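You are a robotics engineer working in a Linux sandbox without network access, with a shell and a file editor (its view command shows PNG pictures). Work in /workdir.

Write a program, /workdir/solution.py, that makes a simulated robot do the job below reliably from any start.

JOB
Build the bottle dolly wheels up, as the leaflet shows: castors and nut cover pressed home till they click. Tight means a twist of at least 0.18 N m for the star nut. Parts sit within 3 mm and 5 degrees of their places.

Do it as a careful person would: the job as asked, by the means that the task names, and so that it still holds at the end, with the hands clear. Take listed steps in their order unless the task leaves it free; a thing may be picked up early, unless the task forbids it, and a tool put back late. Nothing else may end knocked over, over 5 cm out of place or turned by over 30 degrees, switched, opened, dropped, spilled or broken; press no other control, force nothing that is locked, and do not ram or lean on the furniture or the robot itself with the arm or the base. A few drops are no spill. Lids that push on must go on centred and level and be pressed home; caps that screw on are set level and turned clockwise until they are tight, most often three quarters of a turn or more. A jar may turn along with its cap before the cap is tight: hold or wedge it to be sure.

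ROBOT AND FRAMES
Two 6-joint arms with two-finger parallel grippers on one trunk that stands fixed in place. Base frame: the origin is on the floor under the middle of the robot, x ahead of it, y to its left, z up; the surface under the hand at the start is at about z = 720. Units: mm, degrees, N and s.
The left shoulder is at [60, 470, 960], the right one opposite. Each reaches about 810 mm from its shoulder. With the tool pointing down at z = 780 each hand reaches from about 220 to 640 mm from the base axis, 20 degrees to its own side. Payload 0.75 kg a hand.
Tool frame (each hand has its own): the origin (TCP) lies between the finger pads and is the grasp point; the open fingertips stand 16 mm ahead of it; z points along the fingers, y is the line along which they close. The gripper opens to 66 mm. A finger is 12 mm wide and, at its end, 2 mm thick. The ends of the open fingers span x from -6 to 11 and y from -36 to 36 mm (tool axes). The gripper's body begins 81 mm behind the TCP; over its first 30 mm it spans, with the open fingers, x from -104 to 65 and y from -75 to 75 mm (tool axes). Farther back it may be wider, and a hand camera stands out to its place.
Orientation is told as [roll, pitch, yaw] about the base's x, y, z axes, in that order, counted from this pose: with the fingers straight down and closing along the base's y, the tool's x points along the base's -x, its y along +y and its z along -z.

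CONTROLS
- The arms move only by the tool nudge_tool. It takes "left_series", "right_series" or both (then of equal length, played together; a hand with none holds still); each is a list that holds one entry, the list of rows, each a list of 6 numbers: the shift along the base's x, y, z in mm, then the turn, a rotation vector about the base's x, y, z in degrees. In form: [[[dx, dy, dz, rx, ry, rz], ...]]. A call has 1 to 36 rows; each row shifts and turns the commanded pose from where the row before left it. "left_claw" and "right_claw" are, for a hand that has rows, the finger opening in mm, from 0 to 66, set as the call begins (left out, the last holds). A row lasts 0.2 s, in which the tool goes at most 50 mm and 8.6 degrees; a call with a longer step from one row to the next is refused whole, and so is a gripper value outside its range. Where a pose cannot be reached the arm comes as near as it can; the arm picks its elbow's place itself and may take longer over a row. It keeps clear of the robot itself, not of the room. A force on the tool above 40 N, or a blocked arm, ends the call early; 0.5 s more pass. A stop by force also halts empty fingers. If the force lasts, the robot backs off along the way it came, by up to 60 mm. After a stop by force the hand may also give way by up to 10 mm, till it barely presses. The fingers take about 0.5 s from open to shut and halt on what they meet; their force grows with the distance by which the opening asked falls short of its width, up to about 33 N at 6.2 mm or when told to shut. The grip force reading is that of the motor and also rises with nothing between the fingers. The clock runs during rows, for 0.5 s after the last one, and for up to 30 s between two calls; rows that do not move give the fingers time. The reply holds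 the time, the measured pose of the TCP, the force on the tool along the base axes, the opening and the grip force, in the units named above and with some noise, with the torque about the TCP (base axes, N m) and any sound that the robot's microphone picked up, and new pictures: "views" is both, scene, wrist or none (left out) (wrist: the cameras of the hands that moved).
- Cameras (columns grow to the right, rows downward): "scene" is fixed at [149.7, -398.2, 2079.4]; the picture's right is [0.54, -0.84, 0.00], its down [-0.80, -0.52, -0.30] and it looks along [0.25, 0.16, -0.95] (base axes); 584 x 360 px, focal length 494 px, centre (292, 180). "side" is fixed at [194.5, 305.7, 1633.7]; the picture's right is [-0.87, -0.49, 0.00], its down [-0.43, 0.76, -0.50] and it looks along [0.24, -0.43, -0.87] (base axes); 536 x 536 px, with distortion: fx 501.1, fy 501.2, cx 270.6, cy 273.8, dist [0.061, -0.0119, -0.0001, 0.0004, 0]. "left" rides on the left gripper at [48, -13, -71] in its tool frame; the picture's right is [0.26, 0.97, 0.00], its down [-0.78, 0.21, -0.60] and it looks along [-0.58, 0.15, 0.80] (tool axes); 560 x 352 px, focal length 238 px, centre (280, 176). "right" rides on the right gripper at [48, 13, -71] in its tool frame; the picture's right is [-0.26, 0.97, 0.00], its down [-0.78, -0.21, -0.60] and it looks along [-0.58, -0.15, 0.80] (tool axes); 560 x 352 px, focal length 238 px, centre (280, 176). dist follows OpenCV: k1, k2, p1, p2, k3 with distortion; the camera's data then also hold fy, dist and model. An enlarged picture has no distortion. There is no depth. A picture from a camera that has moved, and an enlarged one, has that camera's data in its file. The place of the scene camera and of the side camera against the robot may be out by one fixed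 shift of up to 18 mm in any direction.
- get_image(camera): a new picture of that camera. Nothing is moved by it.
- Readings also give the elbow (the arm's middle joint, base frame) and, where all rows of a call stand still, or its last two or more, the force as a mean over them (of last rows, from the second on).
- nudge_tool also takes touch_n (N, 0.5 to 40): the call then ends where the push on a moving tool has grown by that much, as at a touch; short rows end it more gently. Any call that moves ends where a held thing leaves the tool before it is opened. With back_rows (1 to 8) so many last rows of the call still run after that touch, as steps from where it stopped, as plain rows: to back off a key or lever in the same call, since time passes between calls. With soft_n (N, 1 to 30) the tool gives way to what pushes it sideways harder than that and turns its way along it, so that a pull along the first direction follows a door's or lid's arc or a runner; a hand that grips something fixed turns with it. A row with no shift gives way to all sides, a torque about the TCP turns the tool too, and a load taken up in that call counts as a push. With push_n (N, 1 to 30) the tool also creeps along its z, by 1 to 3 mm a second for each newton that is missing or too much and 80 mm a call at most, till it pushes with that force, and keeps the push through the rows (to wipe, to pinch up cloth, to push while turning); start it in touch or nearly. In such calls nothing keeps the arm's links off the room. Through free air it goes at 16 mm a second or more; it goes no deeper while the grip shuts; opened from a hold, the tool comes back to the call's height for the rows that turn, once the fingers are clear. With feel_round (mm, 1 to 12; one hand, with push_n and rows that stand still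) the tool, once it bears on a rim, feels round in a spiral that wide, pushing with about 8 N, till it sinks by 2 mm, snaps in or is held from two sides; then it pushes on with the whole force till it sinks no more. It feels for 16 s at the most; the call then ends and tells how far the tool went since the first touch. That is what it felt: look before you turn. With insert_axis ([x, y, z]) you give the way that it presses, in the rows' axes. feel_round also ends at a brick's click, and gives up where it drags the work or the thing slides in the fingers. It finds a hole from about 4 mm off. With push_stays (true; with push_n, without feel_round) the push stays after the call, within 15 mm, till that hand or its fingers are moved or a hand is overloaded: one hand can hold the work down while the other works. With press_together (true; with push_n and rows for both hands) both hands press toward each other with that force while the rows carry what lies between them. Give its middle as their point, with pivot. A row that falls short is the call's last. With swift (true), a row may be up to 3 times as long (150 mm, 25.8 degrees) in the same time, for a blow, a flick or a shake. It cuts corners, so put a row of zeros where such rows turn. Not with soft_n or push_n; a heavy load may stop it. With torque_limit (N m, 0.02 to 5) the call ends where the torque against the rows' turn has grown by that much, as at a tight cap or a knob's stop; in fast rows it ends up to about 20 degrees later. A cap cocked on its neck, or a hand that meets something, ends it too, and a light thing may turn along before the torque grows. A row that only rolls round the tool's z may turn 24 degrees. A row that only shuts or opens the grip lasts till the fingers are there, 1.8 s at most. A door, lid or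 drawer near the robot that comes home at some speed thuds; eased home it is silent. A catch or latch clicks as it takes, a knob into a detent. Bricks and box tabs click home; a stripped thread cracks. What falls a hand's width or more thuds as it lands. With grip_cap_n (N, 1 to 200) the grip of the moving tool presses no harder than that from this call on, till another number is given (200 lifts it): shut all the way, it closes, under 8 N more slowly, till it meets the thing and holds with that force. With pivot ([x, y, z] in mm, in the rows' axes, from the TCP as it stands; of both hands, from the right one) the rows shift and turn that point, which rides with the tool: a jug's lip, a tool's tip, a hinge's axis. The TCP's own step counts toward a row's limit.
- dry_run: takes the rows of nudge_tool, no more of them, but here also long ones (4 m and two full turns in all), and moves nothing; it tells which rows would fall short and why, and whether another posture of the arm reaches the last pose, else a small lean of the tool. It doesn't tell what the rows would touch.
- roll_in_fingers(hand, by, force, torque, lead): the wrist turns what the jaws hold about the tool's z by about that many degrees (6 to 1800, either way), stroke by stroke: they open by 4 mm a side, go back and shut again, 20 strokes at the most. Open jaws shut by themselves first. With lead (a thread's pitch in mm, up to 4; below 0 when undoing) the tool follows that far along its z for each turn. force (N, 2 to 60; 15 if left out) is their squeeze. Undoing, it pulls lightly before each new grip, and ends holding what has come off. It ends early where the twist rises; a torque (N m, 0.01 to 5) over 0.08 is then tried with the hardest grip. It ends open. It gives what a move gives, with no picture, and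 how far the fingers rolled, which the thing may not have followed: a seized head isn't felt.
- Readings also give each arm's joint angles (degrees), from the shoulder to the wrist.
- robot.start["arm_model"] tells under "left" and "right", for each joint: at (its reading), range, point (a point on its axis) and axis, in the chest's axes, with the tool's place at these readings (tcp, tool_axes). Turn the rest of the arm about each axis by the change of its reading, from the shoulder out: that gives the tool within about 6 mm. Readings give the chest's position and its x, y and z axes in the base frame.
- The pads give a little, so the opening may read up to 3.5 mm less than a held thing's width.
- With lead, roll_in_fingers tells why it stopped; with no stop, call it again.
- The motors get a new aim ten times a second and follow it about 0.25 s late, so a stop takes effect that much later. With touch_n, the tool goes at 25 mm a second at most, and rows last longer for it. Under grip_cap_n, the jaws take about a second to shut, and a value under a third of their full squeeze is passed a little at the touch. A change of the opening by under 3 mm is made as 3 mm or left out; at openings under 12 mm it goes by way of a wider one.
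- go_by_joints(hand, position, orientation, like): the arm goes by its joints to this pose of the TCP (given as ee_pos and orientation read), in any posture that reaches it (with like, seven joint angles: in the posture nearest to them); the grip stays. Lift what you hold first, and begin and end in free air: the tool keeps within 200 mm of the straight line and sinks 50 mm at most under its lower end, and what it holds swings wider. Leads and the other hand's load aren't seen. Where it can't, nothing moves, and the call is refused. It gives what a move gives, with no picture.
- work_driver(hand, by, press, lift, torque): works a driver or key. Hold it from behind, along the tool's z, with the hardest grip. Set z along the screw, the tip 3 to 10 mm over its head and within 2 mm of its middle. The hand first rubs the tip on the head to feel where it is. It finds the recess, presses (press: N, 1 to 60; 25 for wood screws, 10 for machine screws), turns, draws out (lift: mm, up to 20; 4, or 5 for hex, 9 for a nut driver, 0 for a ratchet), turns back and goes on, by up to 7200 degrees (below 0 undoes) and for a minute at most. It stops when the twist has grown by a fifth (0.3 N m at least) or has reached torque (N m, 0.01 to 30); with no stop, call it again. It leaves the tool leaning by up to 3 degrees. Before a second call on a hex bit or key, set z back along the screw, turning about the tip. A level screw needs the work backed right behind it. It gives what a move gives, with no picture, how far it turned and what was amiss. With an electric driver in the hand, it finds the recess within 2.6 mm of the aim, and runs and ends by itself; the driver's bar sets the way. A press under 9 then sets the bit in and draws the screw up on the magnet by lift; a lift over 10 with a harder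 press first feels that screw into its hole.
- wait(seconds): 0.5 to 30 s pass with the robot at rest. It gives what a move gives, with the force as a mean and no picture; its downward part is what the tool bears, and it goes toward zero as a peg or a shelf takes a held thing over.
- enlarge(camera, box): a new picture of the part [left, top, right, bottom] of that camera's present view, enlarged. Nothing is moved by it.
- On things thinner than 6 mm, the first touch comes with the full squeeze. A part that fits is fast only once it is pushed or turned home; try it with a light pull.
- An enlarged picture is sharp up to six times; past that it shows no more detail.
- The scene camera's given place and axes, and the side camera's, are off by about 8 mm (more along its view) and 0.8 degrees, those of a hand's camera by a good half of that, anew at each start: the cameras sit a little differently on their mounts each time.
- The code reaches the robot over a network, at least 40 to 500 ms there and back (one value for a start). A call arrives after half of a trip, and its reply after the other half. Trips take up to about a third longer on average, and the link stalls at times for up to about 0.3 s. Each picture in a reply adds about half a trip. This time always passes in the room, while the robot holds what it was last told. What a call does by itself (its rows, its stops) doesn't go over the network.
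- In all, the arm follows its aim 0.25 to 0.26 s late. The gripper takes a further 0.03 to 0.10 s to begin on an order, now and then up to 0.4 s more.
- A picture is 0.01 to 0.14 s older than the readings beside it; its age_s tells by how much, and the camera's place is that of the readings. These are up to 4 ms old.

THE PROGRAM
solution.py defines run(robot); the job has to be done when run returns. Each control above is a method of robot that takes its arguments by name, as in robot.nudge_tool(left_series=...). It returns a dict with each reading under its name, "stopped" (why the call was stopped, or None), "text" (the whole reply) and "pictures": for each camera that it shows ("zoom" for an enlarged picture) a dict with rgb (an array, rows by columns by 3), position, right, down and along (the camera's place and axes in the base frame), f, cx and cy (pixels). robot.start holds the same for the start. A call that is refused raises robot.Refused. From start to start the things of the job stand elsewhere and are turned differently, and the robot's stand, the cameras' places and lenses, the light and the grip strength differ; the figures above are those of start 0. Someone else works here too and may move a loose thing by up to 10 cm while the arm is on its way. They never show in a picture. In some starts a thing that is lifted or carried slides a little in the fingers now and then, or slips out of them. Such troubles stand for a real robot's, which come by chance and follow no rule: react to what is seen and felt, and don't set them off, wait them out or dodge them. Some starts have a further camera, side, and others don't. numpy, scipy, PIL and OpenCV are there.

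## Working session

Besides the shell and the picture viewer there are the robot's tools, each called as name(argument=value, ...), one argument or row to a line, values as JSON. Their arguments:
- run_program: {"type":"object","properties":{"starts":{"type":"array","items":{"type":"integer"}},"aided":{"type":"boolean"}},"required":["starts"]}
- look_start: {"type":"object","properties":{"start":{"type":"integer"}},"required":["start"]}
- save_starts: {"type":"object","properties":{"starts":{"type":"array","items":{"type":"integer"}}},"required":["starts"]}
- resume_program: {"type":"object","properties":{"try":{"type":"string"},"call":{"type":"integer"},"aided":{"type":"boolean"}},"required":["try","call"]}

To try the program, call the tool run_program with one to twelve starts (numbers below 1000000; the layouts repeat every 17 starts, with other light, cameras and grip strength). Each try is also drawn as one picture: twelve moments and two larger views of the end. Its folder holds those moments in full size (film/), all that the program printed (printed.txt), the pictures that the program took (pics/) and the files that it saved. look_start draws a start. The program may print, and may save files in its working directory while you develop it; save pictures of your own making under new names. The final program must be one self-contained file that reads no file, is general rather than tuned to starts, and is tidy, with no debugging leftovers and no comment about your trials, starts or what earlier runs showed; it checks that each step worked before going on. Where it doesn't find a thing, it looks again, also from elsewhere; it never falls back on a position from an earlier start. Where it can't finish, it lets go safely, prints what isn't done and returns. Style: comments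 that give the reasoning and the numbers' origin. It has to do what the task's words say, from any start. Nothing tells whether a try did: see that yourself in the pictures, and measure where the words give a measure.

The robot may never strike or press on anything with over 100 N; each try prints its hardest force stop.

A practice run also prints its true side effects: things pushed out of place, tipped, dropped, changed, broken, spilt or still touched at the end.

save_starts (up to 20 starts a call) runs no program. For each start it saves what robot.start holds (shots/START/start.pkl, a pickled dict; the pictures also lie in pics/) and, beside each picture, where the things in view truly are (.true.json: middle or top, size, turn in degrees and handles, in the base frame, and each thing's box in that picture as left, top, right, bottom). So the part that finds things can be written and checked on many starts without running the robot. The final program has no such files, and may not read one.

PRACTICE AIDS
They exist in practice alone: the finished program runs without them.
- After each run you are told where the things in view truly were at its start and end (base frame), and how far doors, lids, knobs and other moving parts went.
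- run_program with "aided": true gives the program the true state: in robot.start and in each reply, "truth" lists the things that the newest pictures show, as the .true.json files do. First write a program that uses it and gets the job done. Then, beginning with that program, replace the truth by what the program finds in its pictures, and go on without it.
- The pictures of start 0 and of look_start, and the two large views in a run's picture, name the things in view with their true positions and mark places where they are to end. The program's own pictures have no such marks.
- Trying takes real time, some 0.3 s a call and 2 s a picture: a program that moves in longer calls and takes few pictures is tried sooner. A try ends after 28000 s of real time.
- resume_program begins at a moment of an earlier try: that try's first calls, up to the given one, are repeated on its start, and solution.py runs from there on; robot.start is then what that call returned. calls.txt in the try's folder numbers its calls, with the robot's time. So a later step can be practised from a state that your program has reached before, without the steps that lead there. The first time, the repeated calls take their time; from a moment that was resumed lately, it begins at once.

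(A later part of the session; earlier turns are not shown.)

run_program(
  starts=[68,70,72,73,74,75,76,77,79,81,83,84],
  aided=true,
)

```text
start 68: the program crashed; ended at 182 s after 117 calls; force stops 0; side effects: none; picture: runs/045_start68/film.png
truly, at the start (base frame, mm): dolly hub middle [528.0, -112.0, 745.0], turned -108.0 degrees; dolly arm middle [408.0, 231.0, 736.0], turned -97.0 degrees; dolly arm middle [464.0, 225.0, 736.0], turned -97.0 degrees; dolly arm middle [520.0, 218.0, 736.0], turned -97.0 degrees; dolly arm middle [575.0, 212.0, 736.0], turned -97.0 degrees; dolly arm middle [631.0, 205.0, 736.0], turned -97.0 degrees; clamp plate middle [430.0, -355.0, 731.0], turned -90.0 degrees; star nut middle [395.0, -455.0, 734.0], turned -90.0 degrees; nut cover middle [465.0, -455.0, 729.0], turned -90.0 degrees; castor middle [543.0, -333.0, 755.0], turned 0.0 degrees; castor middle [530.0, -545.0, 734.0], turned -107.0 degrees; castor middle [543.0, -457.0, 755.0], turned 0.0 degrees; castor middle [693.0, -314.0, 734.0], turned -131.0 degrees; castor middle [640.0, -463.0, 755.0], turned 155.0 degrees; third castor wheel middle [550.0, -457.0, 778.0], turned to 0.0 degrees (shut 0.0, open 360.0); first castor wheel middle [550.0, -333.0, 778.0], turned to -0.0 degrees (shut 0.0, open 360.0)
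truly, at the end (base frame, mm): dolly hub middle [472.0, -98.0, 745.0], turned -122.0 degrees; dolly arm middle [408.0, 231.0, 736.0], turned -97.0 degrees; dolly arm middle [464.0, 225.0, 736.0], turned -97.0 degrees; dolly arm middle [520.0, 218.0, 736.0], turned -97.0 degrees; dolly arm middle [575.0, 212.0, 736.0], turned -97.0 degrees; dolly arm middle [631.0, 205.0, 736.0], turned -97.0 degrees; clamp plate middle [430.0, -355.0, 731.0], turned -90.0 degrees; star nut middle [395.0, -455.0, 734.0], turned -90.0 degrees; nut cover middle [465.0, -455.0, 729.0], turned -90.0 degrees; castor middle [543.0, -333.0, 755.0], turned 0.0 degrees; castor middle [530.0, -545.0, 734.0], turned -107.0 degrees; castor middle [543.0, -457.0, 755.0], turned 0.0 degrees; castor middle [693.0, -314.0, 734.0], turned -131.0 degrees; castor middle [640.0, -463.0, 755.0], turned 155.0 degrees; dolly arm tray middle [520.0, 220.0, 726.0], turned -97.0 degrees; screwdriver middle [818.0, 351.0, 733.0], turned 42.0 degrees
truly, parts that move: third castor wheel turns from 0 (shut) to 360 (open) degrees: 0 at the start, 0 to 0 on the way, 0 at the end; first castor wheel turns from 0 (shut) to 360 (open) degrees: -0 at the start, -0 to -0 on the way, -0 at the end; second castor wheel turns from 0 (shut) to 360 (open) degrees: 0 at the start, 0 to 0 on the way, 0 at the end; fourth castor wheel turns from 0 (shut) to 360 (open) degrees: -18.9 at the start, -18.9 to -18.9 on the way, -18.9 at the end
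Traceback (most recent call last):
  File "solution.py", line 2418, in run
    def run(robot): _run(Spy(robot)); L('END cpu %.0f'%time.process_time())
                    ~~~~^^^^^^^^^^^^
  File "solution.py", line 2271, in run
    job.work()
    ~~~~~~~~^^
  File "solution.py", line 2252, in work
    self.persist(self.add, kind, k + 1)
    ~~~~~~~~~~~~^^^^^^^^^^^^^^^^^^^^^^^
  File "solution.py", line 2411, in _persist
    t0=time.time(); c0=time.process_time(); n=_S['n']; _pe(self,f,*a)
                                                       ~~~^^^^^^^^^^^
  File "solution.py", line 2230, in persist
    return step(*arguments)
  File "solution.py", line 2242, in add
    steps[kind]()
    ~~~~~~~~~~~^^
  File "solution.py", line 2072, in lay_arm
    self.fetch(hand, seat, BY_SIDES)
    ~~~~~~~~~~^^^^^^^^^^^^^^^^^^^^^^
  File "solution.py", line 2053, in fetch
    self.grasp(hand, things, grips, [self.target(seat) @ pose(axes=rz(turn)) for turn in turns])
    ~~~~~~~~~~^^^^^^^^^^^^^^^^^^^^^^^^^^^^^^^^^^^^^^^^^^^^^^^^^^^^^^^^^^^^^^^^^^^^^^^^^^^^^^^^^^
  File "solution.py", line 2395, in g
    L('>',n,*[x.side if isinstance(x,Hand) else x.name if isinstance(x,Kind) else x.kind.name for x in a if isinstance(x,(Hand,Thing,Seat,Kind))]); r=f(self,*a,**k)
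                                                                                                                                                      ~^^^^^^^^^^^^^
  File "solution.py", line 1587, in grasp
    if not self.inspect(hand, thing):
           ~~~~~~~~~~~~^^^^^^^^^^^^^
  File "solution.py", line 1239, in inspect
    self.locate_neighbours(hand, thing, (thing.centre - before) * [1, 1, 0])
    ~~~~~~~~~~~~~~~~~~~~~~^^^^^^^^^^^^^^^^^^^^^^^^^^^^^^^^^^^^^^^^^^^^^^^^^^
  File "solution.py", line 1227, in locate_neighbours
    guesses = [other.at_rest] + [shifted(other.at_rest, correction)] * (2 < np.linalg.norm(correction) < 20)
                                ~~~~~~~~~~~~~~~~~~~~~~~~~~~~~~~~~~~~~^~~~~~~~~~~~~~~~~~~~~~~~~~~~~~~~~~~~~~~
TypeError: can't multiply sequence by non-int of type 'numpy.bool'

start 70: the program crashed; ended at 190 s after 109 calls; force stops 0; side effects: none; picture: runs/045_start70/film.png
truly, at the start (base frame, mm): dolly hub middle [412.0, -33.0, 745.0], turned 179.0 degrees; dolly arm middle [266.0, 270.0, 736.0], turned -89.0 degrees; dolly arm middle [322.0, 271.0, 736.0], turned -89.0 degrees; dolly arm middle [378.0, 272.0, 736.0], turned -89.0 degrees; dolly arm middle [434.0, 273.0, 736.0], turned -89.0 degrees; dolly arm middle [490.0, 275.0, 736.0], turned -89.0 degrees; clamp plate middle [280.0, -305.0, 731.0], turned -90.0 degrees; star nut middle [227.0, -404.0, 734.0], turned 84.0 degrees; nut cover middle [315.0, -405.0, 729.0], turned -90.0 degrees; castor middle [388.0, -214.0, 734.0], turned -117.0 degrees; castor middle [393.0, -345.0, 755.0], turned 0.0 degrees; castor middle [495.0, -225.0, 737.0], turned -102.0 degrees; castor middle [463.0, -314.0, 755.0], turned 0.0 degrees; castor middle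 [463.0, -376.0, 755.0], turned 0.0 degrees; fifth castor wheel middle [470.0, -376.0, 778.0], turned to -0.0 degrees (shut 0.0, open 360.0); second castor wheel middle [400.0, -345.0, 778.0], turned to -0.0 degrees (shut 0.0, open 360.0)
truly, at the end (base frame, mm): dolly hub middle [377.0, -8.0, 745.0], turned 179.0 degrees; dolly arm middle [266.0, 270.0, 736.0], turned -89.0 degrees; dolly arm middle [322.0, 271.0, 736.0], turned -89.0 degrees; dolly arm middle [378.0, 272.0, 736.0], turned -89.0 degrees; dolly arm middle [434.0, 273.0, 736.0], turned -89.0 degrees; dolly arm middle [490.0, 275.0, 736.0], turned -89.0 degrees; clamp plate middle [280.0, -305.0, 731.0], turned -90.0 degrees; star nut middle [227.0, -404.0, 734.0], turned 84.0 degrees; nut cover middle [315.0, -405.0, 729.0], turned -90.0 degrees; castor middle [388.0, -214.0, 734.0], turned -117.0 degrees; castor middle [393.0, -345.0, 755.0], turned 0.0 degrees; castor middle [495.0, -225.0, 737.0], turned -102.0 degrees; castor middle [463.0, -314.0, 755.0], turned 0.0 degrees; castor middle [463.0, -376.0, 755.0], turned 0.0 degrees; dolly arm tray middle [378.0, 274.0, 726.0], turned -89.0 degrees; screwdriver middle [668.0, 401.0, 733.0], turned 42.0 degrees
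truly, parts that move: fifth castor wheel turns from 0 (shut) to 360 (open) degrees: -0 at the start, -0 to -0 on the way, -0 at the end; second castor wheel turns from 0 (shut) to 360 (open) degrees: -0 at the start, -0 to -0 on the way, -0 at the end; third castor wheel turns from 0 (shut) to 360 (open) degrees: -2.9 at the start, -2.9 to -2.9 on the way, -2.9 at the end; first castor wheel turns from 0 (shut) to 360 (open) degrees: 0 at the start, 0 to 0 on the way, 0 at the end
Traceback (most recent call last):
  File "solution.py", line 2418, in run
    def run(robot): _run(Spy(robot)); L('END cpu %.0f'%time.process_time())
                    ~~~~^^^^^^^^^^^^
  File "solution.py", line 2271, in run
    job.work()
    ~~~~~~~~^^
  File "solution.py", line 2252, in work
    self.persist(self.add, kind, k + 1)
    ~~~~~~~~~~~~^^^^^^^^^^^^^^^^^^^^^^^
  File "solution.py", line 2411, in _persist
    t0=time.time(); c0=time.process_time(); n=_S['n']; _pe(self,f,*a)
                                                       ~~~^^^^^^^^^^^
  File "solution.py", line 2230, in persist
    return step(*arguments)
  File "solution.py", line 2242, in add
    steps[kind]()
    ~~~~~~~~~~~^^
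  File "solution.py", line 2072, in lay_arm
    self.fetch(hand, seat, BY_SIDES)
    ~~~~~~~~~~^^^^^^^^^^^^^^^^^^^^^^
  File "solution.py", line 2053, in fetch
    self.grasp(hand, things, grips, [self.target(seat) @ pose(axes=rz(turn)) for turn in turns])
    ~~~~~~~~~~^^^^^^^^^^^^^^^^^^^^^^^^^^^^^^^^^^^^^^^^^^^^^^^^^^^^^^^^^^^^^^^^^^^^^^^^^^^^^^^^^^
  File "solution.py", line 2395, in g
    L('>',n,*[x.side if isinstance(x,Hand) else x.name if isinstance(x,Kind) else x.kind.name for x in a if isinstance(x,(Hand,Thing,Seat,Kind))]); r=f(self,*a,**k)
                                                                                                                                                      ~^^^^^^^^^^^^^
  File "solution.py", line 1587, in grasp
    if not self.inspect(hand, thing):
           ~~~~~~~~~~~~^^^^^^^^^^^^^
  File "solution.py", line 1239, in inspect
    self.locate_neighbours(hand, thing, (thing.centre - before) * [1, 1, 0])
    ~~~~~~~~~~~~~~~~~~~~~~^^^^^^^^^^^^^^^^^^^^^^^^^^^^^^^^^^^^^^^^^^^^^^^^^^
  File "solution.py", line 1227, in locate_neighbours
    guesses = [other.at_rest] + [shifted(other.at_rest, correction)] * (2 < np.linalg.norm(correction) < 20)
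                                ~~~~~~~~~~~~~~~~~~~~~~~~~~~~~~~~~~~~~^~~~~~~~~~~~~~~~~~~~~~~~~~~~~~~~~~~~~~~
TypeError: can't multiply sequence by non-int of type 'numpy.bool'

start 72: the program crashed; ended at 164 s after 103 calls; force stops 0; side effects: none; picture: runs/045_start72/film.png
truly, at the start (base frame, mm): dolly hub middle [422.0, -16.0, 745.0], turned -73.0 degrees; dolly arm middle [308.0, 286.0, 736.0], turned -94.0 degrees; dolly arm middle [364.0, 282.0, 736.0], turned -94.0 degrees; dolly arm middle [420.0, 278.0, 736.0], turned -94.0 degrees; dolly arm middle [476.0, 275.0, 736.0], turned -94.0 degrees; dolly arm middle [532.0, 271.0, 736.0], turned -94.0 degrees; clamp plate middle [306.0, -299.0, 731.0], turned -126.0 degrees; star nut middle [293.0, -427.0, 734.0], turned -177.0 degrees; nut cover middle [349.0, -409.0, 729.0], turned -89.0 degrees; castor middle [538.0, -228.0, 742.0], turned 120.0 degrees; castor middle [426.0, -347.0, 755.0], turned 1.0 degrees; castor middle [528.0, -513.0, 735.0], turned -163.0 degrees; castor middle [525.0, -315.0, 753.0], turned -180.0 degrees; castor middle [563.0, -360.0, 736.0], turned -52.0 degrees; second castor wheel middle [433.0, -347.0, 778.0], turned to -0.0 degrees (shut 0.0, open 360.0); fourth castor wheel middle [513.0, -317.0, 773.0], turned to -0.0 degrees (shut 0.0, open 360.0)
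truly, at the end (base frame, mm): dolly hub middle [363.0, -2.0, 745.0], turned -88.0 degrees; dolly arm middle [308.0, 286.0, 736.0], turned -94.0 degrees; dolly arm middle [364.0, 282.0, 736.0], turned -94.0 degrees; dolly arm middle [420.0, 278.0, 736.0], turned -94.0 degrees; dolly arm middle [476.0, 275.0, 736.0], turned -94.0 degrees; dolly arm middle [532.0, 271.0, 736.0], turned -94.0 degrees; clamp plate middle [306.0, -299.0, 731.0], turned -126.0 degrees; star nut middle [293.0, -427.0, 734.0], turned -177.0 degrees; nut cover middle [349.0, -409.0, 729.0], turned -89.0 degrees; castor middle [538.0, -228.0, 742.0], turned 120.0 degrees; castor middle [426.0, -347.0, 755.0], turned 1.0 degrees; castor middle [528.0, -513.0, 735.0], turned -163.0 degrees; castor middle [525.0, -315.0, 753.0], turned -180.0 degrees; castor middle [563.0, -360.0, 736.0], turned -52.0 degrees; dolly arm tray middle [420.0, 280.0, 726.0], turned -94.0 degrees; screwdriver middle [718.0, 401.0, 733.0], turned 42.0 degrees
truly, parts that move: second castor wheel turns from 0 (shut) to 360 (open) degrees: -0 at the start, -0 to -0 on the way, -0 at the end; fourth castor wheel turns from 0 (shut) to 360 (open) degrees: -0 at the start, -0 to -0 on the way, -0 at the end; third castor wheel turns from 0 (shut) to 360 (open) degrees: 2.9 at the start, 2.9 to 2.9 on the way, 2.9 at the end; first castor wheel turns from 0 (shut) to 360 (open) degrees: -6.5 at the start, -6.5 to -6.5 on the way, -6.5 at the end
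Traceback (most recent call last):
  File "solution.py", line 2418, in run
    def run(robot): _run(Spy(robot)); L('END cpu %.0f'%time.process_time())
                    ~~~~^^^^^^^^^^^^
  File "solution.py", line 2271, in run
    job.work()
    ~~~~~~~~^^
  File "solution.py", line 2252, in work
    self.persist(self.add, kind, k + 1)
    ~~~~~~~~~~~~^^^^^^^^^^^^^^^^^^^^^^^
  File "solution.py", line 2411, in _persist
    t0=time.time(); c0=time.process_time(); n=_S['n']; _pe(self,f,*a)
                                                       ~~~^^^^^^^^^^^
  File "solution.py", line 2230, in persist
    return step(*arguments)
  File "solution.py", line 2242, in add
    steps[kind]()
    ~~~~~~~~~~~^^
  File "solution.py", line 2072, in lay_arm
    self.fetch(hand, seat, BY_SIDES)
    ~~~~~~~~~~^^^^^^^^^^^^^^^^^^^^^^
  File "solution.py", line 2053, in fetch
    self.grasp(hand, things, grips, [self.target(seat) @ pose(axes=rz(turn)) for turn in turns])
    ~~~~~~~~~~^^^^^^^^^^^^^^^^^^^^^^^^^^^^^^^^^^^^^^^^^^^^^^^^^^^^^^^^^^^^^^^^^^^^^^^^^^^^^^^^^^
  File "solution.py", line 2395, in g
    L('>',n,*[x.side if isinstance(x,Hand) else x.name if isinstance(x,Kind) else x.kind.name for x in a if isinstance(x,(Hand,Thing,Seat,Kind))]); r=f(self,*a,**k)
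                                                                                                                                                      ~^^^^^^^^^^^^^
  File "solution.py", line 1587, in grasp
    if not self.inspect(hand, thing):
           ~~~~~~~~~~~~^^^^^^^^^^^^^
  File "solution.py", line 1239, in inspect
    self.locate_neighbours(hand, thing, (thing.centre - before) * [1, 1, 0])
    ~~~~~~~~~~~~~~~~~~~~~~^^^^^^^^^^^^^^^^^^^^^^^^^^^^^^^^^^^^^^^^^^^^^^^^^^
  File "solution.py", line 1227, in locate_neighbours
    guesses = [other.at_rest] + [shifted(other.at_rest, correction)] * (2 < np.linalg.norm(correction) < 20)
                                ~~~~~~~~~~~~~~~~~~~~~~~~~~~~~~~~~~~~~^~~~~~~~~~~~~~~~~~~~~~~~~~~~~~~~~~~~~~~
TypeError: can't multiply sequence by non-int of type 'numpy.bool'

start 73: the program crashed; ended at 200 s after 114 calls; force stops 0; side effects: none; picture: runs/045_start73/film.png
truly, at the start (base frame, mm): dolly hub middle [462.0, -37.0, 745.0], turned 20.0 degrees; dolly arm middle [341.0, 169.0, 736.0], turned -73.0 degrees; dolly arm middle [394.0, 185.0, 736.0], turned -73.0 degrees; dolly arm middle [448.0, 201.0, 736.0], turned -73.0 degrees; dolly arm middle [502.0, 217.0, 736.0], turned -73.0 degrees; dolly arm middle [555.0, 233.0, 736.0], turned -73.0 degrees; clamp plate middle [324.0, -252.0, 731.0], turned -98.0 degrees; star nut middle [258.0, -338.0, 734.0], turned 78.0 degrees; nut cover middle [345.0, -356.0, 729.0], turned -98.0 degrees; castor middle [439.0, -246.0, 755.0], turned -8.0 degrees; castor middle [584.0, -280.0, 734.0], turned -85.0 degrees; castor middle [421.0, -369.0, 755.0], turned -8.0 degrees; castor middle [504.0, -286.0, 755.0], turned -8.0 degrees; castor middle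 [523.0, -351.0, 755.0], turned 144.0 degrees; third castor wheel middle [428.0, -370.0, 778.0], turned to 0.0 degrees (shut 0.0, open 360.0); fifth castor wheel middle [519.0, -347.0, 778.0], turned to -0.0 degrees (shut 0.0, open 360.0)
truly, at the end (base frame, mm): dolly hub middle [441.0, -60.0, 745.0], turned 6.0 degrees; dolly arm middle [341.0, 169.0, 736.0], turned -73.0 degrees; dolly arm middle [394.0, 185.0, 736.0], turned -73.0 degrees; dolly arm middle [448.0, 201.0, 736.0], turned -73.0 degrees; dolly arm middle [502.0, 217.0, 736.0], turned -73.0 degrees; dolly arm middle [555.0, 233.0, 736.0], turned -73.0 degrees; clamp plate middle [324.0, -252.0, 731.0], turned -98.0 degrees; star nut middle [258.0, -338.0, 734.0], turned 78.0 degrees; nut cover middle [345.0, -356.0, 729.0], turned -98.0 degrees; castor middle [439.0, -246.0, 755.0], turned -8.0 degrees; castor middle [584.0, -280.0, 734.0], turned -85.0 degrees; castor middle [421.0, -369.0, 755.0], turned -8.0 degrees; castor middle [504.0, -286.0, 755.0], turned -8.0 degrees; castor middle [523.0, -351.0, 755.0], turned 144.0 degrees; dolly arm tray middle [448.0, 203.0, 726.0], turned -73.0 degrees; screwdriver middle [718.0, 401.0, 733.0], turned 42.0 degrees
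truly, parts that move: third castor wheel turns from 0 (shut) to 360 (open) degrees: 0 at the start, 0 to 0 on the way, 0 at the end; fifth castor wheel turns from 0 (shut) to 360 (open) degrees: -0 at the start, -0 to -0 on the way, -0 at the end; first castor wheel turns from 0 (shut) to 360 (open) degrees: -0 at the start, -0 to -0 on the way, -0 at the end; fourth castor wheel turns from 0 (shut) to 360 (open) degrees: 0 at the start, 0 to 0 on the way, 0 at the end
Traceback (most recent call last):
  File "solution.py", line 2418, in run
    def run(robot): _run(Spy(robot)); L('END cpu %.0f'%time.process_time())
                    ~~~~^^^^^^^^^^^^
  File "solution.py", line 2271, in run
    job.work()
    ~~~~~~~~^^
  File "solution.py", line 2252, in work
    self.persist(self.add, kind, k + 1)
    ~~~~~~~~~~~~^^^^^^^^^^^^^^^^^^^^^^^
  File "solution.py", line 2411, in _persist
    t0=time.time(); c0=time.process_time(); n=_S['n']; _pe(self,f,*a)
                                                       ~~~^^^^^^^^^^^
  File "solution.py", line 2230, in persist
    return step(*arguments)
  File "solution.py", line 2242, in add
    steps[kind]()
    ~~~~~~~~~~~^^
  File "solution.py", line 2072, in lay_arm
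    self.fetch(hand, seat, BY_SIDES)
    ~~~~~~~~~~^^^^^^^^^^^^^^^^^^^^^^
  File "solution.py", line 2053, in fetch
    self.grasp(hand, things, grips, [self.target(seat) @ pose(axes=rz(turn)) for turn in turns])
    ~~~~~~~~~~^^^^^^^^^^^^^^^^^^^^^^^^^^^^^^^^^^^^^^^^^^^^^^^^^^^^^^^^^^^^^^^^^^^^^^^^^^^^^^^^^^
  File "solution.py", line 2395, in g
    L('>',n,*[x.side if isinstance(x,Hand) else x.name if isinstance(x,Kind) else x.kind.name for x in a if isinstance(x,(Hand,Thing,Seat,Kind))]); r=f(self,*a,**k)
                                                                                                                                                      ~^^^^^^^^^^^^^
  File "solution.py", line 1587, in grasp
    if not self.inspect(hand, thing):
           ~~~~~~~~~~~~^^^^^^^^^^^^^
  File "solution.py", line 1239, in inspect
    self.locate_neighbours(hand, thing, (thing.centre - before) * [1, 1, 0])
    ~~~~~~~~~~~~~~~~~~~~~~^^^^^^^^^^^^^^^^^^^^^^^^^^^^^^^^^^^^^^^^^^^^^^^^^^
  File "solution.py", line 1227, in locate_neighbours
    guesses = [other.at_rest] + [shifted(other.at_rest, correction)] * (2 < np.linalg.norm(correction) < 20)
                                ~~~~~~~~~~~~~~~~~~~~~~~~~~~~~~~~~~~~~^~~~~~~~~~~~~~~~~~~~~~~~~~~~~~~~~~~~~~~
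TypeError: can't multiply sequence by non-int of type 'numpy.bool'

start 74: the program crashed; ended at 186 s after 106 calls; force stops 0; side effects: none; picture: runs/045_start74/film.png
truly, at the start (base frame, mm): dolly hub middle [393.0, -65.0, 745.0], turned 80.0 degrees; dolly arm middle [250.0, 179.0, 736.0], turned -76.0 degrees; dolly arm middle [304.0, 193.0, 736.0], turned -76.0 degrees; dolly arm middle [359.0, 207.0, 736.0], turned -76.0 degrees; dolly arm middle [413.0, 220.0, 736.0], turned -76.0 degrees; dolly arm middle [467.0, 234.0, 736.0], turned -76.0 degrees; clamp plate middle [277.0, -301.0, 731.0], turned -48.0 degrees; star nut middle [238.0, -412.0, 734.0], turned -90.0 degrees; nut cover middle [308.0, -412.0, 729.0], turned -90.0 degrees; castor middle [385.0, -290.0, 755.0], turned 0.0 degrees; castor middle [385.0, -352.0, 755.0], turned 0.0 degrees; castor middle [519.0, -270.0, 741.0], turned 50.0 degrees; castor middle [521.0, -376.0, 738.0], turned -36.0 degrees; castor middle [455.0, -383.0, 755.0], turned 0.0 degrees; second castor wheel middle [393.0, -352.0, 778.0], turned to -0.0 degrees (shut 0.0, open 360.0); first castor wheel middle [393.0, -290.0, 778.0], turned to 0.0 degrees (shut 0.0, open 360.0)
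truly, at the end (base frame, mm): dolly hub middle [382.0, -71.0, 745.0], turned 79.0 degrees; dolly arm middle [250.0, 179.0, 736.0], turned -76.0 degrees; dolly arm middle [304.0, 193.0, 736.0], turned -76.0 degrees; dolly arm middle [359.0, 207.0, 736.0], turned -76.0 degrees; dolly arm middle [413.0, 220.0, 736.0], turned -76.0 degrees; dolly arm middle [467.0, 234.0, 736.0], turned -76.0 degrees; clamp plate middle [277.0, -301.0, 731.0], turned -48.0 degrees; star nut middle [238.0, -412.0, 734.0], turned -90.0 degrees; nut cover middle [308.0, -412.0, 729.0], turned -90.0 degrees; castor middle [385.0, -290.0, 755.0], turned 0.0 degrees; castor middle [385.0, -352.0, 755.0], turned 0.0 degrees; castor middle [519.0, -270.0, 741.0], turned 50.0 degrees; castor middle [521.0, -376.0, 738.0], turned -36.0 degrees; castor middle [455.0, -383.0, 755.0], turned 0.0 degrees; dolly arm tray middle [358.0, 208.0, 726.0], turned -76.0 degrees; screwdriver middle [668.0, 401.0, 733.0], turned 42.0 degrees
truly, parts that move: second castor wheel turns from 0 (shut) to 360 (open) degrees: -0 at the start, -0 to -0 on the way, -0 at the end; first castor wheel turns from 0 (shut) to 360 (open) degrees: 0 at the start, 0 to 0 on the way, 0 at the end; third castor wheel turns from 0 (shut) to 360 (open) degrees: -18.3 at the start, -18.3 to -18.3 on the way, -18.3 at the end
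Traceback (most recent call last):
  File "solution.py", line 2418, in run
    def run(robot): _run(Spy(robot)); L('END cpu %.0f'%time.process_time())
                    ~~~~^^^^^^^^^^^^
  File "solution.py", line 2271, in run
    job.work()
    ~~~~~~~~^^
  File "solution.py", line 2252, in work
    self.persist(self.add, kind, k + 1)
    ~~~~~~~~~~~~^^^^^^^^^^^^^^^^^^^^^^^
  File "solution.py", line 2411, in _persist
    t0=time.time(); c0=time.process_time(); n=_S['n']; _pe(self,f,*a)
                                                       ~~~^^^^^^^^^^^
  File "solution.py", line 2230, in persist
    return step(*arguments)
  File "solution.py", line 2242, in add
    steps[kind]()
    ~~~~~~~~~~~^^
  File "solution.py", line 2072, in lay_arm
    self.fetch(hand, seat, BY_SIDES)
    ~~~~~~~~~~^^^^^^^^^^^^^^^^^^^^^^
  File "solution.py", line 2053, in fetch
    self.grasp(hand, things, grips, [self.target(seat) @ pose(axes=rz(turn)) for turn in turns])
    ~~~~~~~~~~^^^^^^^^^^^^^^^^^^^^^^^^^^^^^^^^^^^^^^^^^^^^^^^^^^^^^^^^^^^^^^^^^^^^^^^^^^^^^^^^^^
  File "solution.py", line 2395, in g
    L('>',n,*[x.side if isinstance(x,Hand) else x.name if isinstance(x,Kind) else x.kind.name for x in a if isinstance(x,(Hand,Thing,Seat,Kind))]); r=f(self,*a,**k)
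                                                                                                                                                      ~^^^^^^^^^^^^^
  File "solution.py", line 1587, in grasp
    if not self.inspect(hand, thing):
           ~~~~~~~~~~~~^^^^^^^^^^^^^
  File "solution.py", line 1239, in inspect
    self.locate_neighbours(hand, thing, (thing.centre - before) * [1, 1, 0])
    ~~~~~~~~~~~~~~~~~~~~~~^^^^^^^^^^^^^^^^^^^^^^^^^^^^^^^^^^^^^^^^^^^^^^^^^^
  File "solution.py", line 1227, in locate_neighbours
    guesses = [other.at_rest] + [shifted(other.at_rest, correction)] * (2 < np.linalg.norm(correction) < 20)
                                ~~~~~~~~~~~~~~~~~~~~~~~~~~~~~~~~~~~~~^~~~~~~~~~~~~~~~~~~~~~~~~~~~~~~~~~~~~~~
TypeError: can't multiply sequence by non-int of type 'numpy.bool'

start 75: the program crashed; ended at 199 s after 106 calls; force stops 0; side effects: none; picture: runs/045_start75/film.png
truly, at the start (base frame, mm): dolly hub middle [511.0, -76.0, 745.0], turned -126.0 degrees; dolly arm middle [368.0, 194.0, 736.0], turned -80.0 degrees; dolly arm middle [423.0, 204.0, 736.0], turned -80.0 degrees; dolly arm middle [479.0, 213.0, 736.0], turned -80.0 degrees; dolly arm middle [534.0, 222.0, 736.0], turned -80.0 degrees; dolly arm middle [589.0, 231.0, 736.0], turned -80.0 degrees; clamp plate middle [367.0, -290.0, 731.0], turned -87.0 degrees; star nut middle [336.0, -392.0, 734.0], turned -87.0 degrees; nut cover middle [406.0, -389.0, 729.0], turned -87.0 degrees; castor middle [478.0, -263.0, 755.0], turned 3.0 degrees; castor middle [481.0, -325.0, 755.0], turned 3.0 degrees; castor middle [491.0, -511.0, 734.0], turned 79.0 degrees; castor middle [550.0, -291.0, 755.0], turned 3.0 degrees; castor middle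 [552.0, -353.0, 755.0], turned 3.0 degrees; first castor wheel middle [486.0, -263.0, 778.0], turned to 0.0 degrees (shut 0.0, open 360.0); second castor wheel middle [489.0, -325.0, 778.0], turned to -0.0 degrees (shut 0.0, open 360.0)
truly, at the end (base frame, mm): dolly hub middle [413.0, -63.0, 745.0], turned -96.0 degrees; dolly arm middle [368.0, 194.0, 736.0], turned -80.0 degrees; dolly arm middle [423.0, 204.0, 736.0], turned -80.0 degrees; dolly arm middle [479.0, 213.0, 736.0], turned -80.0 degrees; dolly arm middle [534.0, 222.0, 736.0], turned -80.0 degrees; dolly arm middle [589.0, 231.0, 736.0], turned -80.0 degrees; clamp plate middle [367.0, -290.0, 731.0], turned -87.0 degrees; star nut middle [336.0, -392.0, 734.0], turned -87.0 degrees; nut cover middle [406.0, -389.0, 729.0], turned -87.0 degrees; castor middle [478.0, -263.0, 755.0], turned 3.0 degrees; castor middle [481.0, -325.0, 755.0], turned 3.0 degrees; castor middle [491.0, -511.0, 734.0], turned 79.0 degrees; castor middle [550.0, -291.0, 755.0], turned 3.0 degrees; castor middle [552.0, -353.0, 755.0], turned 3.0 degrees; dolly arm tray middle [478.0, 214.0, 726.0], turned -80.0 degrees; screwdriver middle [768.0, 401.0, 733.0], turned 42.0 degrees
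truly, parts that move: first castor wheel turns from 0 (shut) to 360 (open) degrees: 0 at the start, 0 to 0 on the way, 0 at the end; second castor wheel turns from 0 (shut) to 360 (open) degrees: -0 at the start, -0 to -0 on the way, -0 at the end; third castor wheel turns from 0 (shut) to 360 (open) degrees: 0 at the start, 0 to 0 on the way, 0 at the end; fourth castor wheel turns from 0 (shut) to 360 (open) degrees: 0 at the start, 0 to 0 on the way, 0 at the end
Traceback (most recent call last):
  File "solution.py", line 2418, in run
    def run(robot): _run(Spy(robot)); L('END cpu %.0f'%time.process_time())
                    ~~~~^^^^^^^^^^^^
  File "solution.py", line 2271, in run
    job.work()
    ~~~~~~~~^^
  File "solution.py", line 2252, in work
    self.persist(self.add, kind, k + 1)
    ~~~~~~~~~~~~^^^^^^^^^^^^^^^^^^^^^^^
  File "solution.py", line 2411, in _persist
    t0=time.time(); c0=time.process_time(); n=_S['n']; _pe(self,f,*a)
                                                       ~~~^^^^^^^^^^^
  File "solution.py", line 2230, in persist
    return step(*arguments)
  File "solution.py", line 2242, in add
    steps[kind]()
    ~~~~~~~~~~~^^
  File "solution.py", line 2072, in lay_arm
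    self.fetch(hand, seat, BY_SIDES)
    ~~~~~~~~~~^^^^^^^^^^^^^^^^^^^^^^
  File "solution.py", line 2053, in fetch
    self.grasp(hand, things, grips, [self.target(seat) @ pose(axes=rz(turn)) for turn in turns])
    ~~~~~~~~~~^^^^^^^^^^^^^^^^^^^^^^^^^^^^^^^^^^^^^^^^^^^^^^^^^^^^^^^^^^^^^^^^^^^^^^^^^^^^^^^^^^
  File "solution.py", line 2395, in g
    L('>',n,*[x.side if isinstance(x,Hand) else x.name if isinstance(x,Kind) else x.kind.name for x in a if isinstance(x,(Hand,Thing,Seat,Kind))]); r=f(self,*a,**k)
                                                                                                                                                      ~^^^^^^^^^^^^^
  File "solution.py", line 1587, in grasp
    if not self.inspect(hand, thing):
           ~~~~~~~~~~~~^^^^^^^^^^^^^
  File "solution.py", line 1239, in inspect
    self.locate_neighbours(hand, thing, (thing.centre - before) * [1, 1, 0])
    ~~~~~~~~~~~~~~~~~~~~~~^^^^^^^^^^^^^^^^^^^^^^^^^^^^^^^^^^^^^^^^^^^^^^^^^^
  File "solution.py", line 1227, in locate_neighbours
    guesses = [other.at_rest] + [shifted(other.at_rest, correction)] * (2 < np.linalg.norm(correction) < 20)
                                ~~~~~~~~~~~~~~~~~~~~~~~~~~~~~~~~~~~~~^~~~~~~~~~~~~~~~~~~~~~~~~~~~~~~~~~~~~~~
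TypeError: can't multiply sequence by non-int of type 'numpy.bool'

start 76: the program crashed; ended at 202 s after 105 calls; force stops 0; side effects: none; picture: runs/045_start76/film.png
truly, at the start (base frame, mm): dolly hub middle [383.0, -90.0, 745.0], turned 98.0 degrees; dolly arm middle [333.0, 319.0, 736.0], turned -108.0 degrees; dolly arm middle [386.0, 302.0, 736.0], turned -108.0 degrees; dolly arm middle [439.0, 285.0, 736.0], turned -108.0 degrees; dolly arm middle [493.0, 268.0, 736.0], turned -108.0 degrees; dolly arm middle [546.0, 250.0, 736.0], turned -108.0 degrees; clamp plate middle [332.0, -311.0, 731.0], turned -91.0 degrees; star nut middle [296.0, -411.0, 734.0], turned -91.0 degrees; nut cover middle [394.0, -424.0, 729.0], turned 103.0 degrees; castor middle [445.0, -290.0, 755.0], turned -1.0 degrees; castor middle [445.0, -352.0, 755.0], turned -1.0 degrees; castor middle [444.0, -414.0, 755.0], turned -1.0 degrees; castor middle [544.0, -273.0, 755.0], turned -176.0 degrees; castor middle [514.0, -384.0, 755.0], turned -1.0 degrees; second castor wheel middle [452.0, -353.0, 778.0], turned to 0.0 degrees (shut 0.0, open 360.0); first castor wheel middle [453.0, -291.0, 778.0], turned to 0.0 degrees (shut 0.0, open 360.0)
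truly, at the end (base frame, mm): dolly hub middle [375.0, -7.0, 745.0], turned 83.0 degrees; dolly arm middle [333.0, 319.0, 736.0], turned -108.0 degrees; dolly arm middle [386.0, 302.0, 736.0], turned -108.0 degrees; dolly arm middle [439.0, 285.0, 736.0], turned -108.0 degrees; dolly arm middle [493.0, 268.0, 736.0], turned -108.0 degrees; dolly arm middle [546.0, 250.0, 736.0], turned -108.0 degrees; clamp plate middle [332.0, -311.0, 731.0], turned -91.0 degrees; star nut middle [296.0, -411.0, 734.0], turned -91.0 degrees; nut cover middle [394.0, -424.0, 729.0], turned 103.0 degrees; castor middle [445.0, -290.0, 755.0], turned -1.0 degrees; castor middle [445.0, -352.0, 755.0], turned -1.0 degrees; castor middle [444.0, -414.0, 755.0], turned -1.0 degrees; castor middle [544.0, -273.0, 755.0], turned -176.0 degrees; castor middle [514.0, -384.0, 755.0], turned -1.0 degrees; dolly arm tray middle [440.0, 286.0, 726.0], turned -108.0 degrees; screwdriver middle [718.0, 401.0, 733.0], turned 42.0 degrees
truly, parts that move: second castor wheel turns from 0 (shut) to 360 (open) degrees: 0 at the start, 0 to 0 on the way, 0 at the end; first castor wheel turns from 0 (shut) to 360 (open) degrees: 0 at the start, 0 to 0 on the way, 0 at the end; third castor wheel turns from 0 (shut) to 360 (open) degrees: 0 at the start, 0 to 0 on the way, 0 at the end; fourth castor wheel turns from 0 (shut) to 360 (open) degrees: 0.3 at the start, 0.3 to 0.3 on the way, 0.3 at the end
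Traceback (most recent call last):
  File "solution.py", line 2418, in run
    def run(robot): _run(Spy(robot)); L('END cpu %.0f'%time.process_time())
                    ~~~~^^^^^^^^^^^^
  File "solution.py", line 2271, in run
    job.work()
    ~~~~~~~~^^
  File "solution.py", line 2252, in work
    self.persist(self.add, kind, k + 1)
    ~~~~~~~~~~~~^^^^^^^^^^^^^^^^^^^^^^^
  File "solution.py", line 2411, in _persist
    t0=time.time(); c0=time.process_time(); n=_S['n']; _pe(self,f,*a)
                                                       ~~~^^^^^^^^^^^
  File "solution.py", line 2230, in persist
    return step(*arguments)
  File "solution.py", line 2242, in add
    steps[kind]()
    ~~~~~~~~~~~^^
  File "solution.py", line 2072, in lay_arm
    self.fetch(hand, seat, BY_SIDES)
    ~~~~~~~~~~^^^^^^^^^^^^^^^^^^^^^^
  File "solution.py", line 2053, in fetch
    self.grasp(hand, things, grips, [self.target(seat) @ pose(axes=rz(turn)) for turn in turns])
    ~~~~~~~~~~^^^^^^^^^^^^^^^^^^^^^^^^^^^^^^^^^^^^^^^^^^^^^^^^^^^^^^^^^^^^^^^^^^^^^^^^^^^^^^^^^^
  File "solution.py", line 2395, in g
    L('>',n,*[x.side if isinstance(x,Hand) else x.name if isinstance(x,Kind) else x.kind.name for x in a if isinstance(x,(Hand,Thing,Seat,Kind))]); r=f(self,*a,**k)
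                                                                                                                                                      ~^^^^^^^^^^^^^
  File "solution.py", line 1587, in grasp
    if not self.inspect(hand, thing):
           ~~~~~~~~~~~~^^^^^^^^^^^^^
  File "solution.py", line 1239, in inspect
    self.locate_neighbours(hand, thing, (thing.centre - before) * [1, 1, 0])
    ~~~~~~~~~~~~~~~~~~~~~~^^^^^^^^^^^^^^^^^^^^^^^^^^^^^^^^^^^^^^^^^^^^^^^^^^
  File "solution.py", line 1227, in locate_neighbours
    guesses = [other.at_rest] + [shifted(other.at_rest, correction)] * (2 < np.linalg.norm(correction) < 20)
                                ~~~~~~~~~~~~~~~~~~~~~~~~~~~~~~~~~~~~~^~~~~~~~~~~~~~~~~~~~~~~~~~~~~~~~~~~~~~~
TypeError: can't multiply sequence by non-int of type 'numpy.bool'

start 77: the program crashed; ended at 166 s after 102 calls; force stops 0; side effects: none; picture: runs/045_start77/film.png
truly, at the start (base frame, mm): dolly hub middle [562.0, -89.0, 745.0], turned -49.0 degrees; dolly arm middle [428.0, 228.0, 736.0], turned -84.0 degrees; dolly arm middle [484.0, 234.0, 736.0], turned -84.0 degrees; dolly arm middle [540.0, 239.0, 736.0], turned -84.0 degrees; dolly arm middle [595.0, 245.0, 736.0], turned -84.0 degrees; dolly arm middle [651.0, 250.0, 736.0], turned -84.0 degrees; clamp plate middle [430.0, -319.0, 731.0], turned -95.0 degrees; star nut middle [384.0, -429.0, 734.0], turned -16.0 degrees; nut cover middle [457.0, -437.0, 729.0], turned 34.0 degrees; castor middle [544.0, -307.0, 755.0], turned -5.0 degrees; castor middle [539.0, -369.0, 755.0], turned -5.0 degrees; castor middle [534.0, -430.0, 755.0], turned -5.0 degrees; castor middle [660.0, -312.0, 747.0], turned 178.0 degrees; castor middle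 [606.0, -406.0, 755.0], turned -5.0 degrees; second castor wheel middle [546.0, -369.0, 778.0], turned to 0.0 degrees (shut 0.0, open 360.0); first castor wheel middle [552.0, -307.0, 778.0], turned to -0.0 degrees (shut 0.0, open 360.0)
truly, at the end (base frame, mm): dolly hub middle [459.0, -73.0, 745.0], turned -64.0 degrees; dolly arm middle [428.0, 228.0, 736.0], turned -84.0 degrees; dolly arm middle [484.0, 234.0, 736.0], turned -84.0 degrees; dolly arm middle [540.0, 239.0, 736.0], turned -84.0 degrees; dolly arm middle [595.0, 245.0, 736.0], turned -84.0 degrees; dolly arm middle [651.0, 250.0, 736.0], turned -84.0 degrees; clamp plate middle [430.0, -319.0, 731.0], turned -95.0 degrees; star nut middle [384.0, -429.0, 734.0], turned -16.0 degrees; nut cover middle [457.0, -437.0, 729.0], turned 34.0 degrees; castor middle [544.0, -307.0, 755.0], turned -5.0 degrees; castor middle [539.0, -369.0, 755.0], turned -5.0 degrees; castor middle [534.0, -430.0, 755.0], turned -5.0 degrees; castor middle [660.0, -312.0, 747.0], turned 178.0 degrees; castor middle [606.0, -406.0, 755.0], turned -5.0 degrees; dolly arm tray middle [539.0, 241.0, 726.0], turned -84.0 degrees; screwdriver middle [818.0, 401.0, 733.0], turned 42.0 degrees
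truly, parts that move: second castor wheel turns from 0 (shut) to 360 (open) degrees: 0 at the start, 0 to 0 on the way, 0 at the end; first castor wheel turns from 0 (shut) to 360 (open) degrees: -0 at the start, -0 to -0 on the way, -0 at the end; third castor wheel turns from 0 (shut) to 360 (open) degrees: 0 at the start, 0 to 0 on the way, 0 at the end; fourth castor wheel turns from 0 (shut) to 360 (open) degrees: -7 at the start, -7 to -7 on the way, -7 at the end
Traceback (most recent call last):
  File "solution.py", line 2418, in run
    def run(robot): _run(Spy(robot)); L('END cpu %.0f'%time.process_time())
                    ~~~~^^^^^^^^^^^^
  File "solution.py", line 2271, in run
    job.work()
    ~~~~~~~~^^
  File "solution.py", line 2252, in work
    self.persist(self.add, kind, k + 1)
    ~~~~~~~~~~~~^^^^^^^^^^^^^^^^^^^^^^^
  File "solution.py", line 2411, in _persist
    t0=time.time(); c0=time.process_time(); n=_S['n']; _pe(self,f,*a)
                                                       ~~~^^^^^^^^^^^
  File "solution.py", line 2230, in persist
    return step(*arguments)
  File "solution.py", line 2242, in add
    steps[kind]()
    ~~~~~~~~~~~^^
  File "solution.py", line 2072, in lay_arm
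    self.fetch(hand, seat, BY_SIDES)
    ~~~~~~~~~~^^^^^^^^^^^^^^^^^^^^^^
  File "solution.py", line 2053, in fetch
    self.grasp(hand, things, grips, [self.target(seat) @ pose(axes=rz(turn)) for turn in turns])
    ~~~~~~~~~~^^^^^^^^^^^^^^^^^^^^^^^^^^^^^^^^^^^^^^^^^^^^^^^^^^^^^^^^^^^^^^^^^^^^^^^^^^^^^^^^^^
  File "solution.py", line 2395, in g
    L('>',n,*[x.side if isinstance(x,Hand) else x.name if isinstance(x,Kind) else x.kind.name for x in a if isinstance(x,(Hand,Thing,Seat,Kind))]); r=f(self,*a,**k)
                                                                                                                                                      ~^^^^^^^^^^^^^
  File "solution.py", line 1587, in grasp
    if not self.inspect(hand, thing):
           ~~~~~~~~~~~~^^^^^^^^^^^^^
  File "solution.py", line 1239, in inspect
    self.locate_neighbours(hand, thing, (thing.centre - before) * [1, 1, 0])
    ~~~~~~~~~~~~~~~~~~~~~~^^^^^^^^^^^^^^^^^^^^^^^^^^^^^^^^^^^^^^^^^^^^^^^^^^
  File "solution.py", line 1227, in locate_neighbours
    guesses = [other.at_rest] + [shifted(other.at_rest, correction)] * (2 < np.linalg.norm(correction) < 20)
                                ~~~~~~~~~~~~~~~~~~~~~~~~~~~~~~~~~~~~~^~~~~~~~~~~~~~~~~~~~~~~~~~~~~~~~~~~~~~~
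TypeError: can't multiply sequence by non-int of type 'numpy.bool'

start 79: the program crashed; ended at 157 s after 103 calls; force stops 0; side effects: none; picture: runs/045_start79/film.png
truly, at the start (base frame, mm): dolly hub middle [529.0, 5.0, 745.0], turned -128.0 degrees; dolly arm middle [400.0, 242.0, 736.0], turned -91.0 degrees; dolly arm middle [456.0, 241.0, 736.0], turned -91.0 degrees; dolly arm middle [512.0, 240.0, 736.0], turned -91.0 degrees; dolly arm middle [568.0, 239.0, 736.0], turned -91.0 degrees; dolly arm middle [624.0, 239.0, 736.0], turned -91.0 degrees; clamp plate middle [397.0, -300.0, 731.0], turned -90.0 degrees; star nut middle [363.0, -401.0, 734.0], turned -90.0 degrees; nut cover middle [433.0, -400.0, 729.0], turned -90.0 degrees; castor middle [509.0, -277.0, 755.0], turned 0.0 degrees; castor middle [510.0, -339.0, 755.0], turned 0.0 degrees; castor middle [510.0, -401.0, 755.0], turned 0.0 degrees; castor middle [580.0, -308.0, 755.0], turned 0.0 degrees; castor middle [638.0, -365.0, 739.0], turned 18.0 degrees; first castor wheel middle [517.0, -277.0, 778.0], turned to 0.0 degrees (shut 0.0, open 360.0); second castor wheel middle [517.0, -339.0, 778.0], turned to 0.0 degrees (shut 0.0, open 360.0)
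truly, at the end (base frame, mm): dolly hub middle [438.0, -60.0, 745.0], turned -98.0 degrees; dolly arm middle [400.0, 242.0, 736.0], turned -91.0 degrees; dolly arm middle [456.0, 241.0, 736.0], turned -91.0 degrees; dolly arm middle [512.0, 240.0, 736.0], turned -91.0 degrees; dolly arm middle [568.0, 239.0, 736.0], turned -91.0 degrees; dolly arm middle [624.0, 239.0, 736.0], turned -91.0 degrees; clamp plate middle [397.0, -300.0, 731.0], turned -90.0 degrees; star nut middle [363.0, -401.0, 734.0], turned -90.0 degrees; nut cover middle [433.0, -400.0, 729.0], turned -90.0 degrees; castor middle [509.0, -277.0, 755.0], turned 0.0 degrees; castor middle [510.0, -339.0, 755.0], turned 0.0 degrees; castor middle [510.0, -401.0, 755.0], turned 0.0 degrees; castor middle [580.0, -308.0, 755.0], turned 0.0 degrees; castor middle [638.0, -365.0, 739.0], turned 18.0 degrees; dolly arm tray middle [512.0, 242.0, 726.0], turned -91.0 degrees; screwdriver middle [818.0, 401.0, 733.0], turned 42.0 degrees
truly, parts that move: first castor wheel turns from 0 (shut) to 360 (open) degrees: 0 at the start, 0 to 0 on the way, 0 at the end; second castor wheel turns from 0 (shut) to 360 (open) degrees: 0 at the start, 0 to 0 on the way, 0 at the end; third castor wheel turns from 0 (shut) to 360 (open) degrees: -0 at the start, -0 to -0 on the way, -0 at the end; fourth castor wheel turns from 0 (shut) to 360 (open) degrees: 0 at the start, 0 to 0 on the way, 0 at the end
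Traceback (most recent call last):
  File "solution.py", line 2418, in run
    def run(robot): _run(Spy(robot)); L('END cpu %.0f'%time.process_time())
                    ~~~~^^^^^^^^^^^^
  File "solution.py", line 2271, in run
    job.work()
    ~~~~~~~~^^
  File "solution.py", line 2252, in work
    self.persist(self.add, kind, k + 1)
    ~~~~~~~~~~~~^^^^^^^^^^^^^^^^^^^^^^^
  File "solution.py", line 2411, in _persist
    t0=time.time(); c0=time.process_time(); n=_S['n']; _pe(self,f,*a)
                                                       ~~~^^^^^^^^^^^
  File "solution.py", line 2230, in persist
    return step(*arguments)
  File "solution.py", line 2242, in add
    steps[kind]()
    ~~~~~~~~~~~^^
  File "solution.py", line 2072, in lay_arm
    self.fetch(hand, seat, BY_SIDES)
    ~~~~~~~~~~^^^^^^^^^^^^^^^^^^^^^^
  File "solution.py", line 2053, in fetch
    self.grasp(hand, things, grips, [self.target(seat) @ pose(axes=rz(turn)) for turn in turns])
    ~~~~~~~~~~^^^^^^^^^^^^^^^^^^^^^^^^^^^^^^^^^^^^^^^^^^^^^^^^^^^^^^^^^^^^^^^^^^^^^^^^^^^^^^^^^^
  File "solution.py", line 2395, in g
    L('>',n,*[x.side if isinstance(x,Hand) else x.name if isinstance(x,Kind) else x.kind.name for x in a if isinstance(x,(Hand,Thing,Seat,Kind))]); r=f(self,*a,**k)
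                                                                                                                                                      ~^^^^^^^^^^^^^
  File "solution.py", line 1587, in grasp
    if not self.inspect(hand, thing):
           ~~~~~~~~~~~~^^^^^^^^^^^^^
  File "solution.py", line 1239, in inspect
    self.locate_neighbours(hand, thing, (thing.centre - before) * [1, 1, 0])
    ~~~~~~~~~~~~~~~~~~~~~~^^^^^^^^^^^^^^^^^^^^^^^^^^^^^^^^^^^^^^^^^^^^^^^^^^
  File "solution.py", line 1227, in locate_neighbours
    guesses = [other.at_rest] + [shifted(other.at_rest, correction)] * (2 < np.linalg.norm(correction) < 20)
                                ~~~~~~~~~~~~~~~~~~~~~~~~~~~~~~~~~~~~~^~~~~~~~~~~~~~~~~~~~~~~~~~~~~~~~~~~~~~~
TypeError: can't multiply sequence by non-int of type 'numpy.bool'

start 81: the program crashed; ended at 158 s after 100 calls; force stops 0; side effects: none; picture: runs/045_start81/film.png
truly, at the start (base frame, mm): dolly hub middle [432.0, -49.0, 745.0], turned 16.0 degrees; dolly arm middle [334.0, 228.0, 736.0], turned -82.0 degrees; dolly arm middle [389.0, 236.0, 736.0], turned -82.0 degrees; dolly arm middle [445.0, 245.0, 736.0], turned -82.0 degrees; dolly arm middle [500.0, 253.0, 736.0], turned -82.0 degrees; dolly arm middle [555.0, 261.0, 736.0], turned -82.0 degrees; clamp plate middle [327.0, -296.0, 731.0], turned -96.0 degrees; star nut middle [281.0, -391.0, 734.0], turned -96.0 degrees; nut cover middle [376.0, -421.0, 729.0], turned -105.0 degrees; castor middle [441.0, -286.0, 755.0], turned -6.0 degrees; castor middle [541.0, -206.0, 734.0], turned -155.0 degrees; castor middle [428.0, -409.0, 755.0], turned -6.0 degrees; castor middle [579.0, -327.0, 734.0], turned 33.0 degrees; castor middle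 [625.0, -407.0, 735.0], turned 80.0 degrees; first castor wheel middle [448.0, -287.0, 778.0], turned to -0.0 degrees (shut 0.0, open 360.0); third castor wheel middle [435.0, -410.0, 778.0], turned to -0.0 degrees (shut 0.0, open 360.0)
truly, at the end (base frame, mm): dolly hub middle [375.0, -40.0, 745.0], turned 16.0 degrees; dolly arm middle [334.0, 228.0, 736.0], turned -82.0 degrees; dolly arm middle [389.0, 236.0, 736.0], turned -82.0 degrees; dolly arm middle [445.0, 245.0, 736.0], turned -82.0 degrees; dolly arm middle [500.0, 253.0, 736.0], turned -82.0 degrees; dolly arm middle [555.0, 261.0, 736.0], turned -82.0 degrees; clamp plate middle [327.0, -296.0, 731.0], turned -96.0 degrees; star nut middle [281.0, -391.0, 734.0], turned -96.0 degrees; nut cover middle [376.0, -421.0, 729.0], turned -105.0 degrees; castor middle [441.0, -286.0, 755.0], turned -6.0 degrees; castor middle [541.0, -206.0, 734.0], turned -155.0 degrees; castor middle [428.0, -409.0, 755.0], turned -6.0 degrees; castor middle [579.0, -327.0, 734.0], turned 33.0 degrees; castor middle [625.0, -407.0, 735.0], turned 80.0 degrees; dolly arm tray middle [444.0, 246.0, 726.0], turned -82.0 degrees; screwdriver middle [718.0, 401.0, 733.0], turned 42.0 degrees
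truly, parts that move: first castor wheel turns from 0 (shut) to 360 (open) degrees: -0 at the start, -0 to -0 on the way, -0 at the end; third castor wheel turns from 0 (shut) to 360 (open) degrees: -0 at the start, -0 to -0 on the way, -0 at the end; second castor wheel turns from 0 (shut) to 360 (open) degrees: 0 at the start, 0 to 0 on the way, 0 at the end
Traceback (most recent call last):
  File "solution.py", line 2418, in run
    def run(robot): _run(Spy(robot)); L('END cpu %.0f'%time.process_time())
                    ~~~~^^^^^^^^^^^^
  File "solution.py", line 2271, in run
    job.work()
    ~~~~~~~~^^
  File "solution.py", line 2252, in work
    self.persist(self.add, kind, k + 1)
    ~~~~~~~~~~~~^^^^^^^^^^^^^^^^^^^^^^^
  File "solution.py", line 2411, in _persist
    t0=time.time(); c0=time.process_time(); n=_S['n']; _pe(self,f,*a)
                                                       ~~~^^^^^^^^^^^
  File "solution.py", line 2230, in persist
    return step(*arguments)
  File "solution.py", line 2242, in add
    steps[kind]()
    ~~~~~~~~~~~^^
  File "solution.py", line 2072, in lay_arm
    self.fetch(hand, seat, BY_SIDES)
    ~~~~~~~~~~^^^^^^^^^^^^^^^^^^^^^^
  File "solution.py", line 2053, in fetch
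    self.grasp(hand, things, grips, [self.target(seat) @ pose(axes=rz(turn)) for turn in turns])
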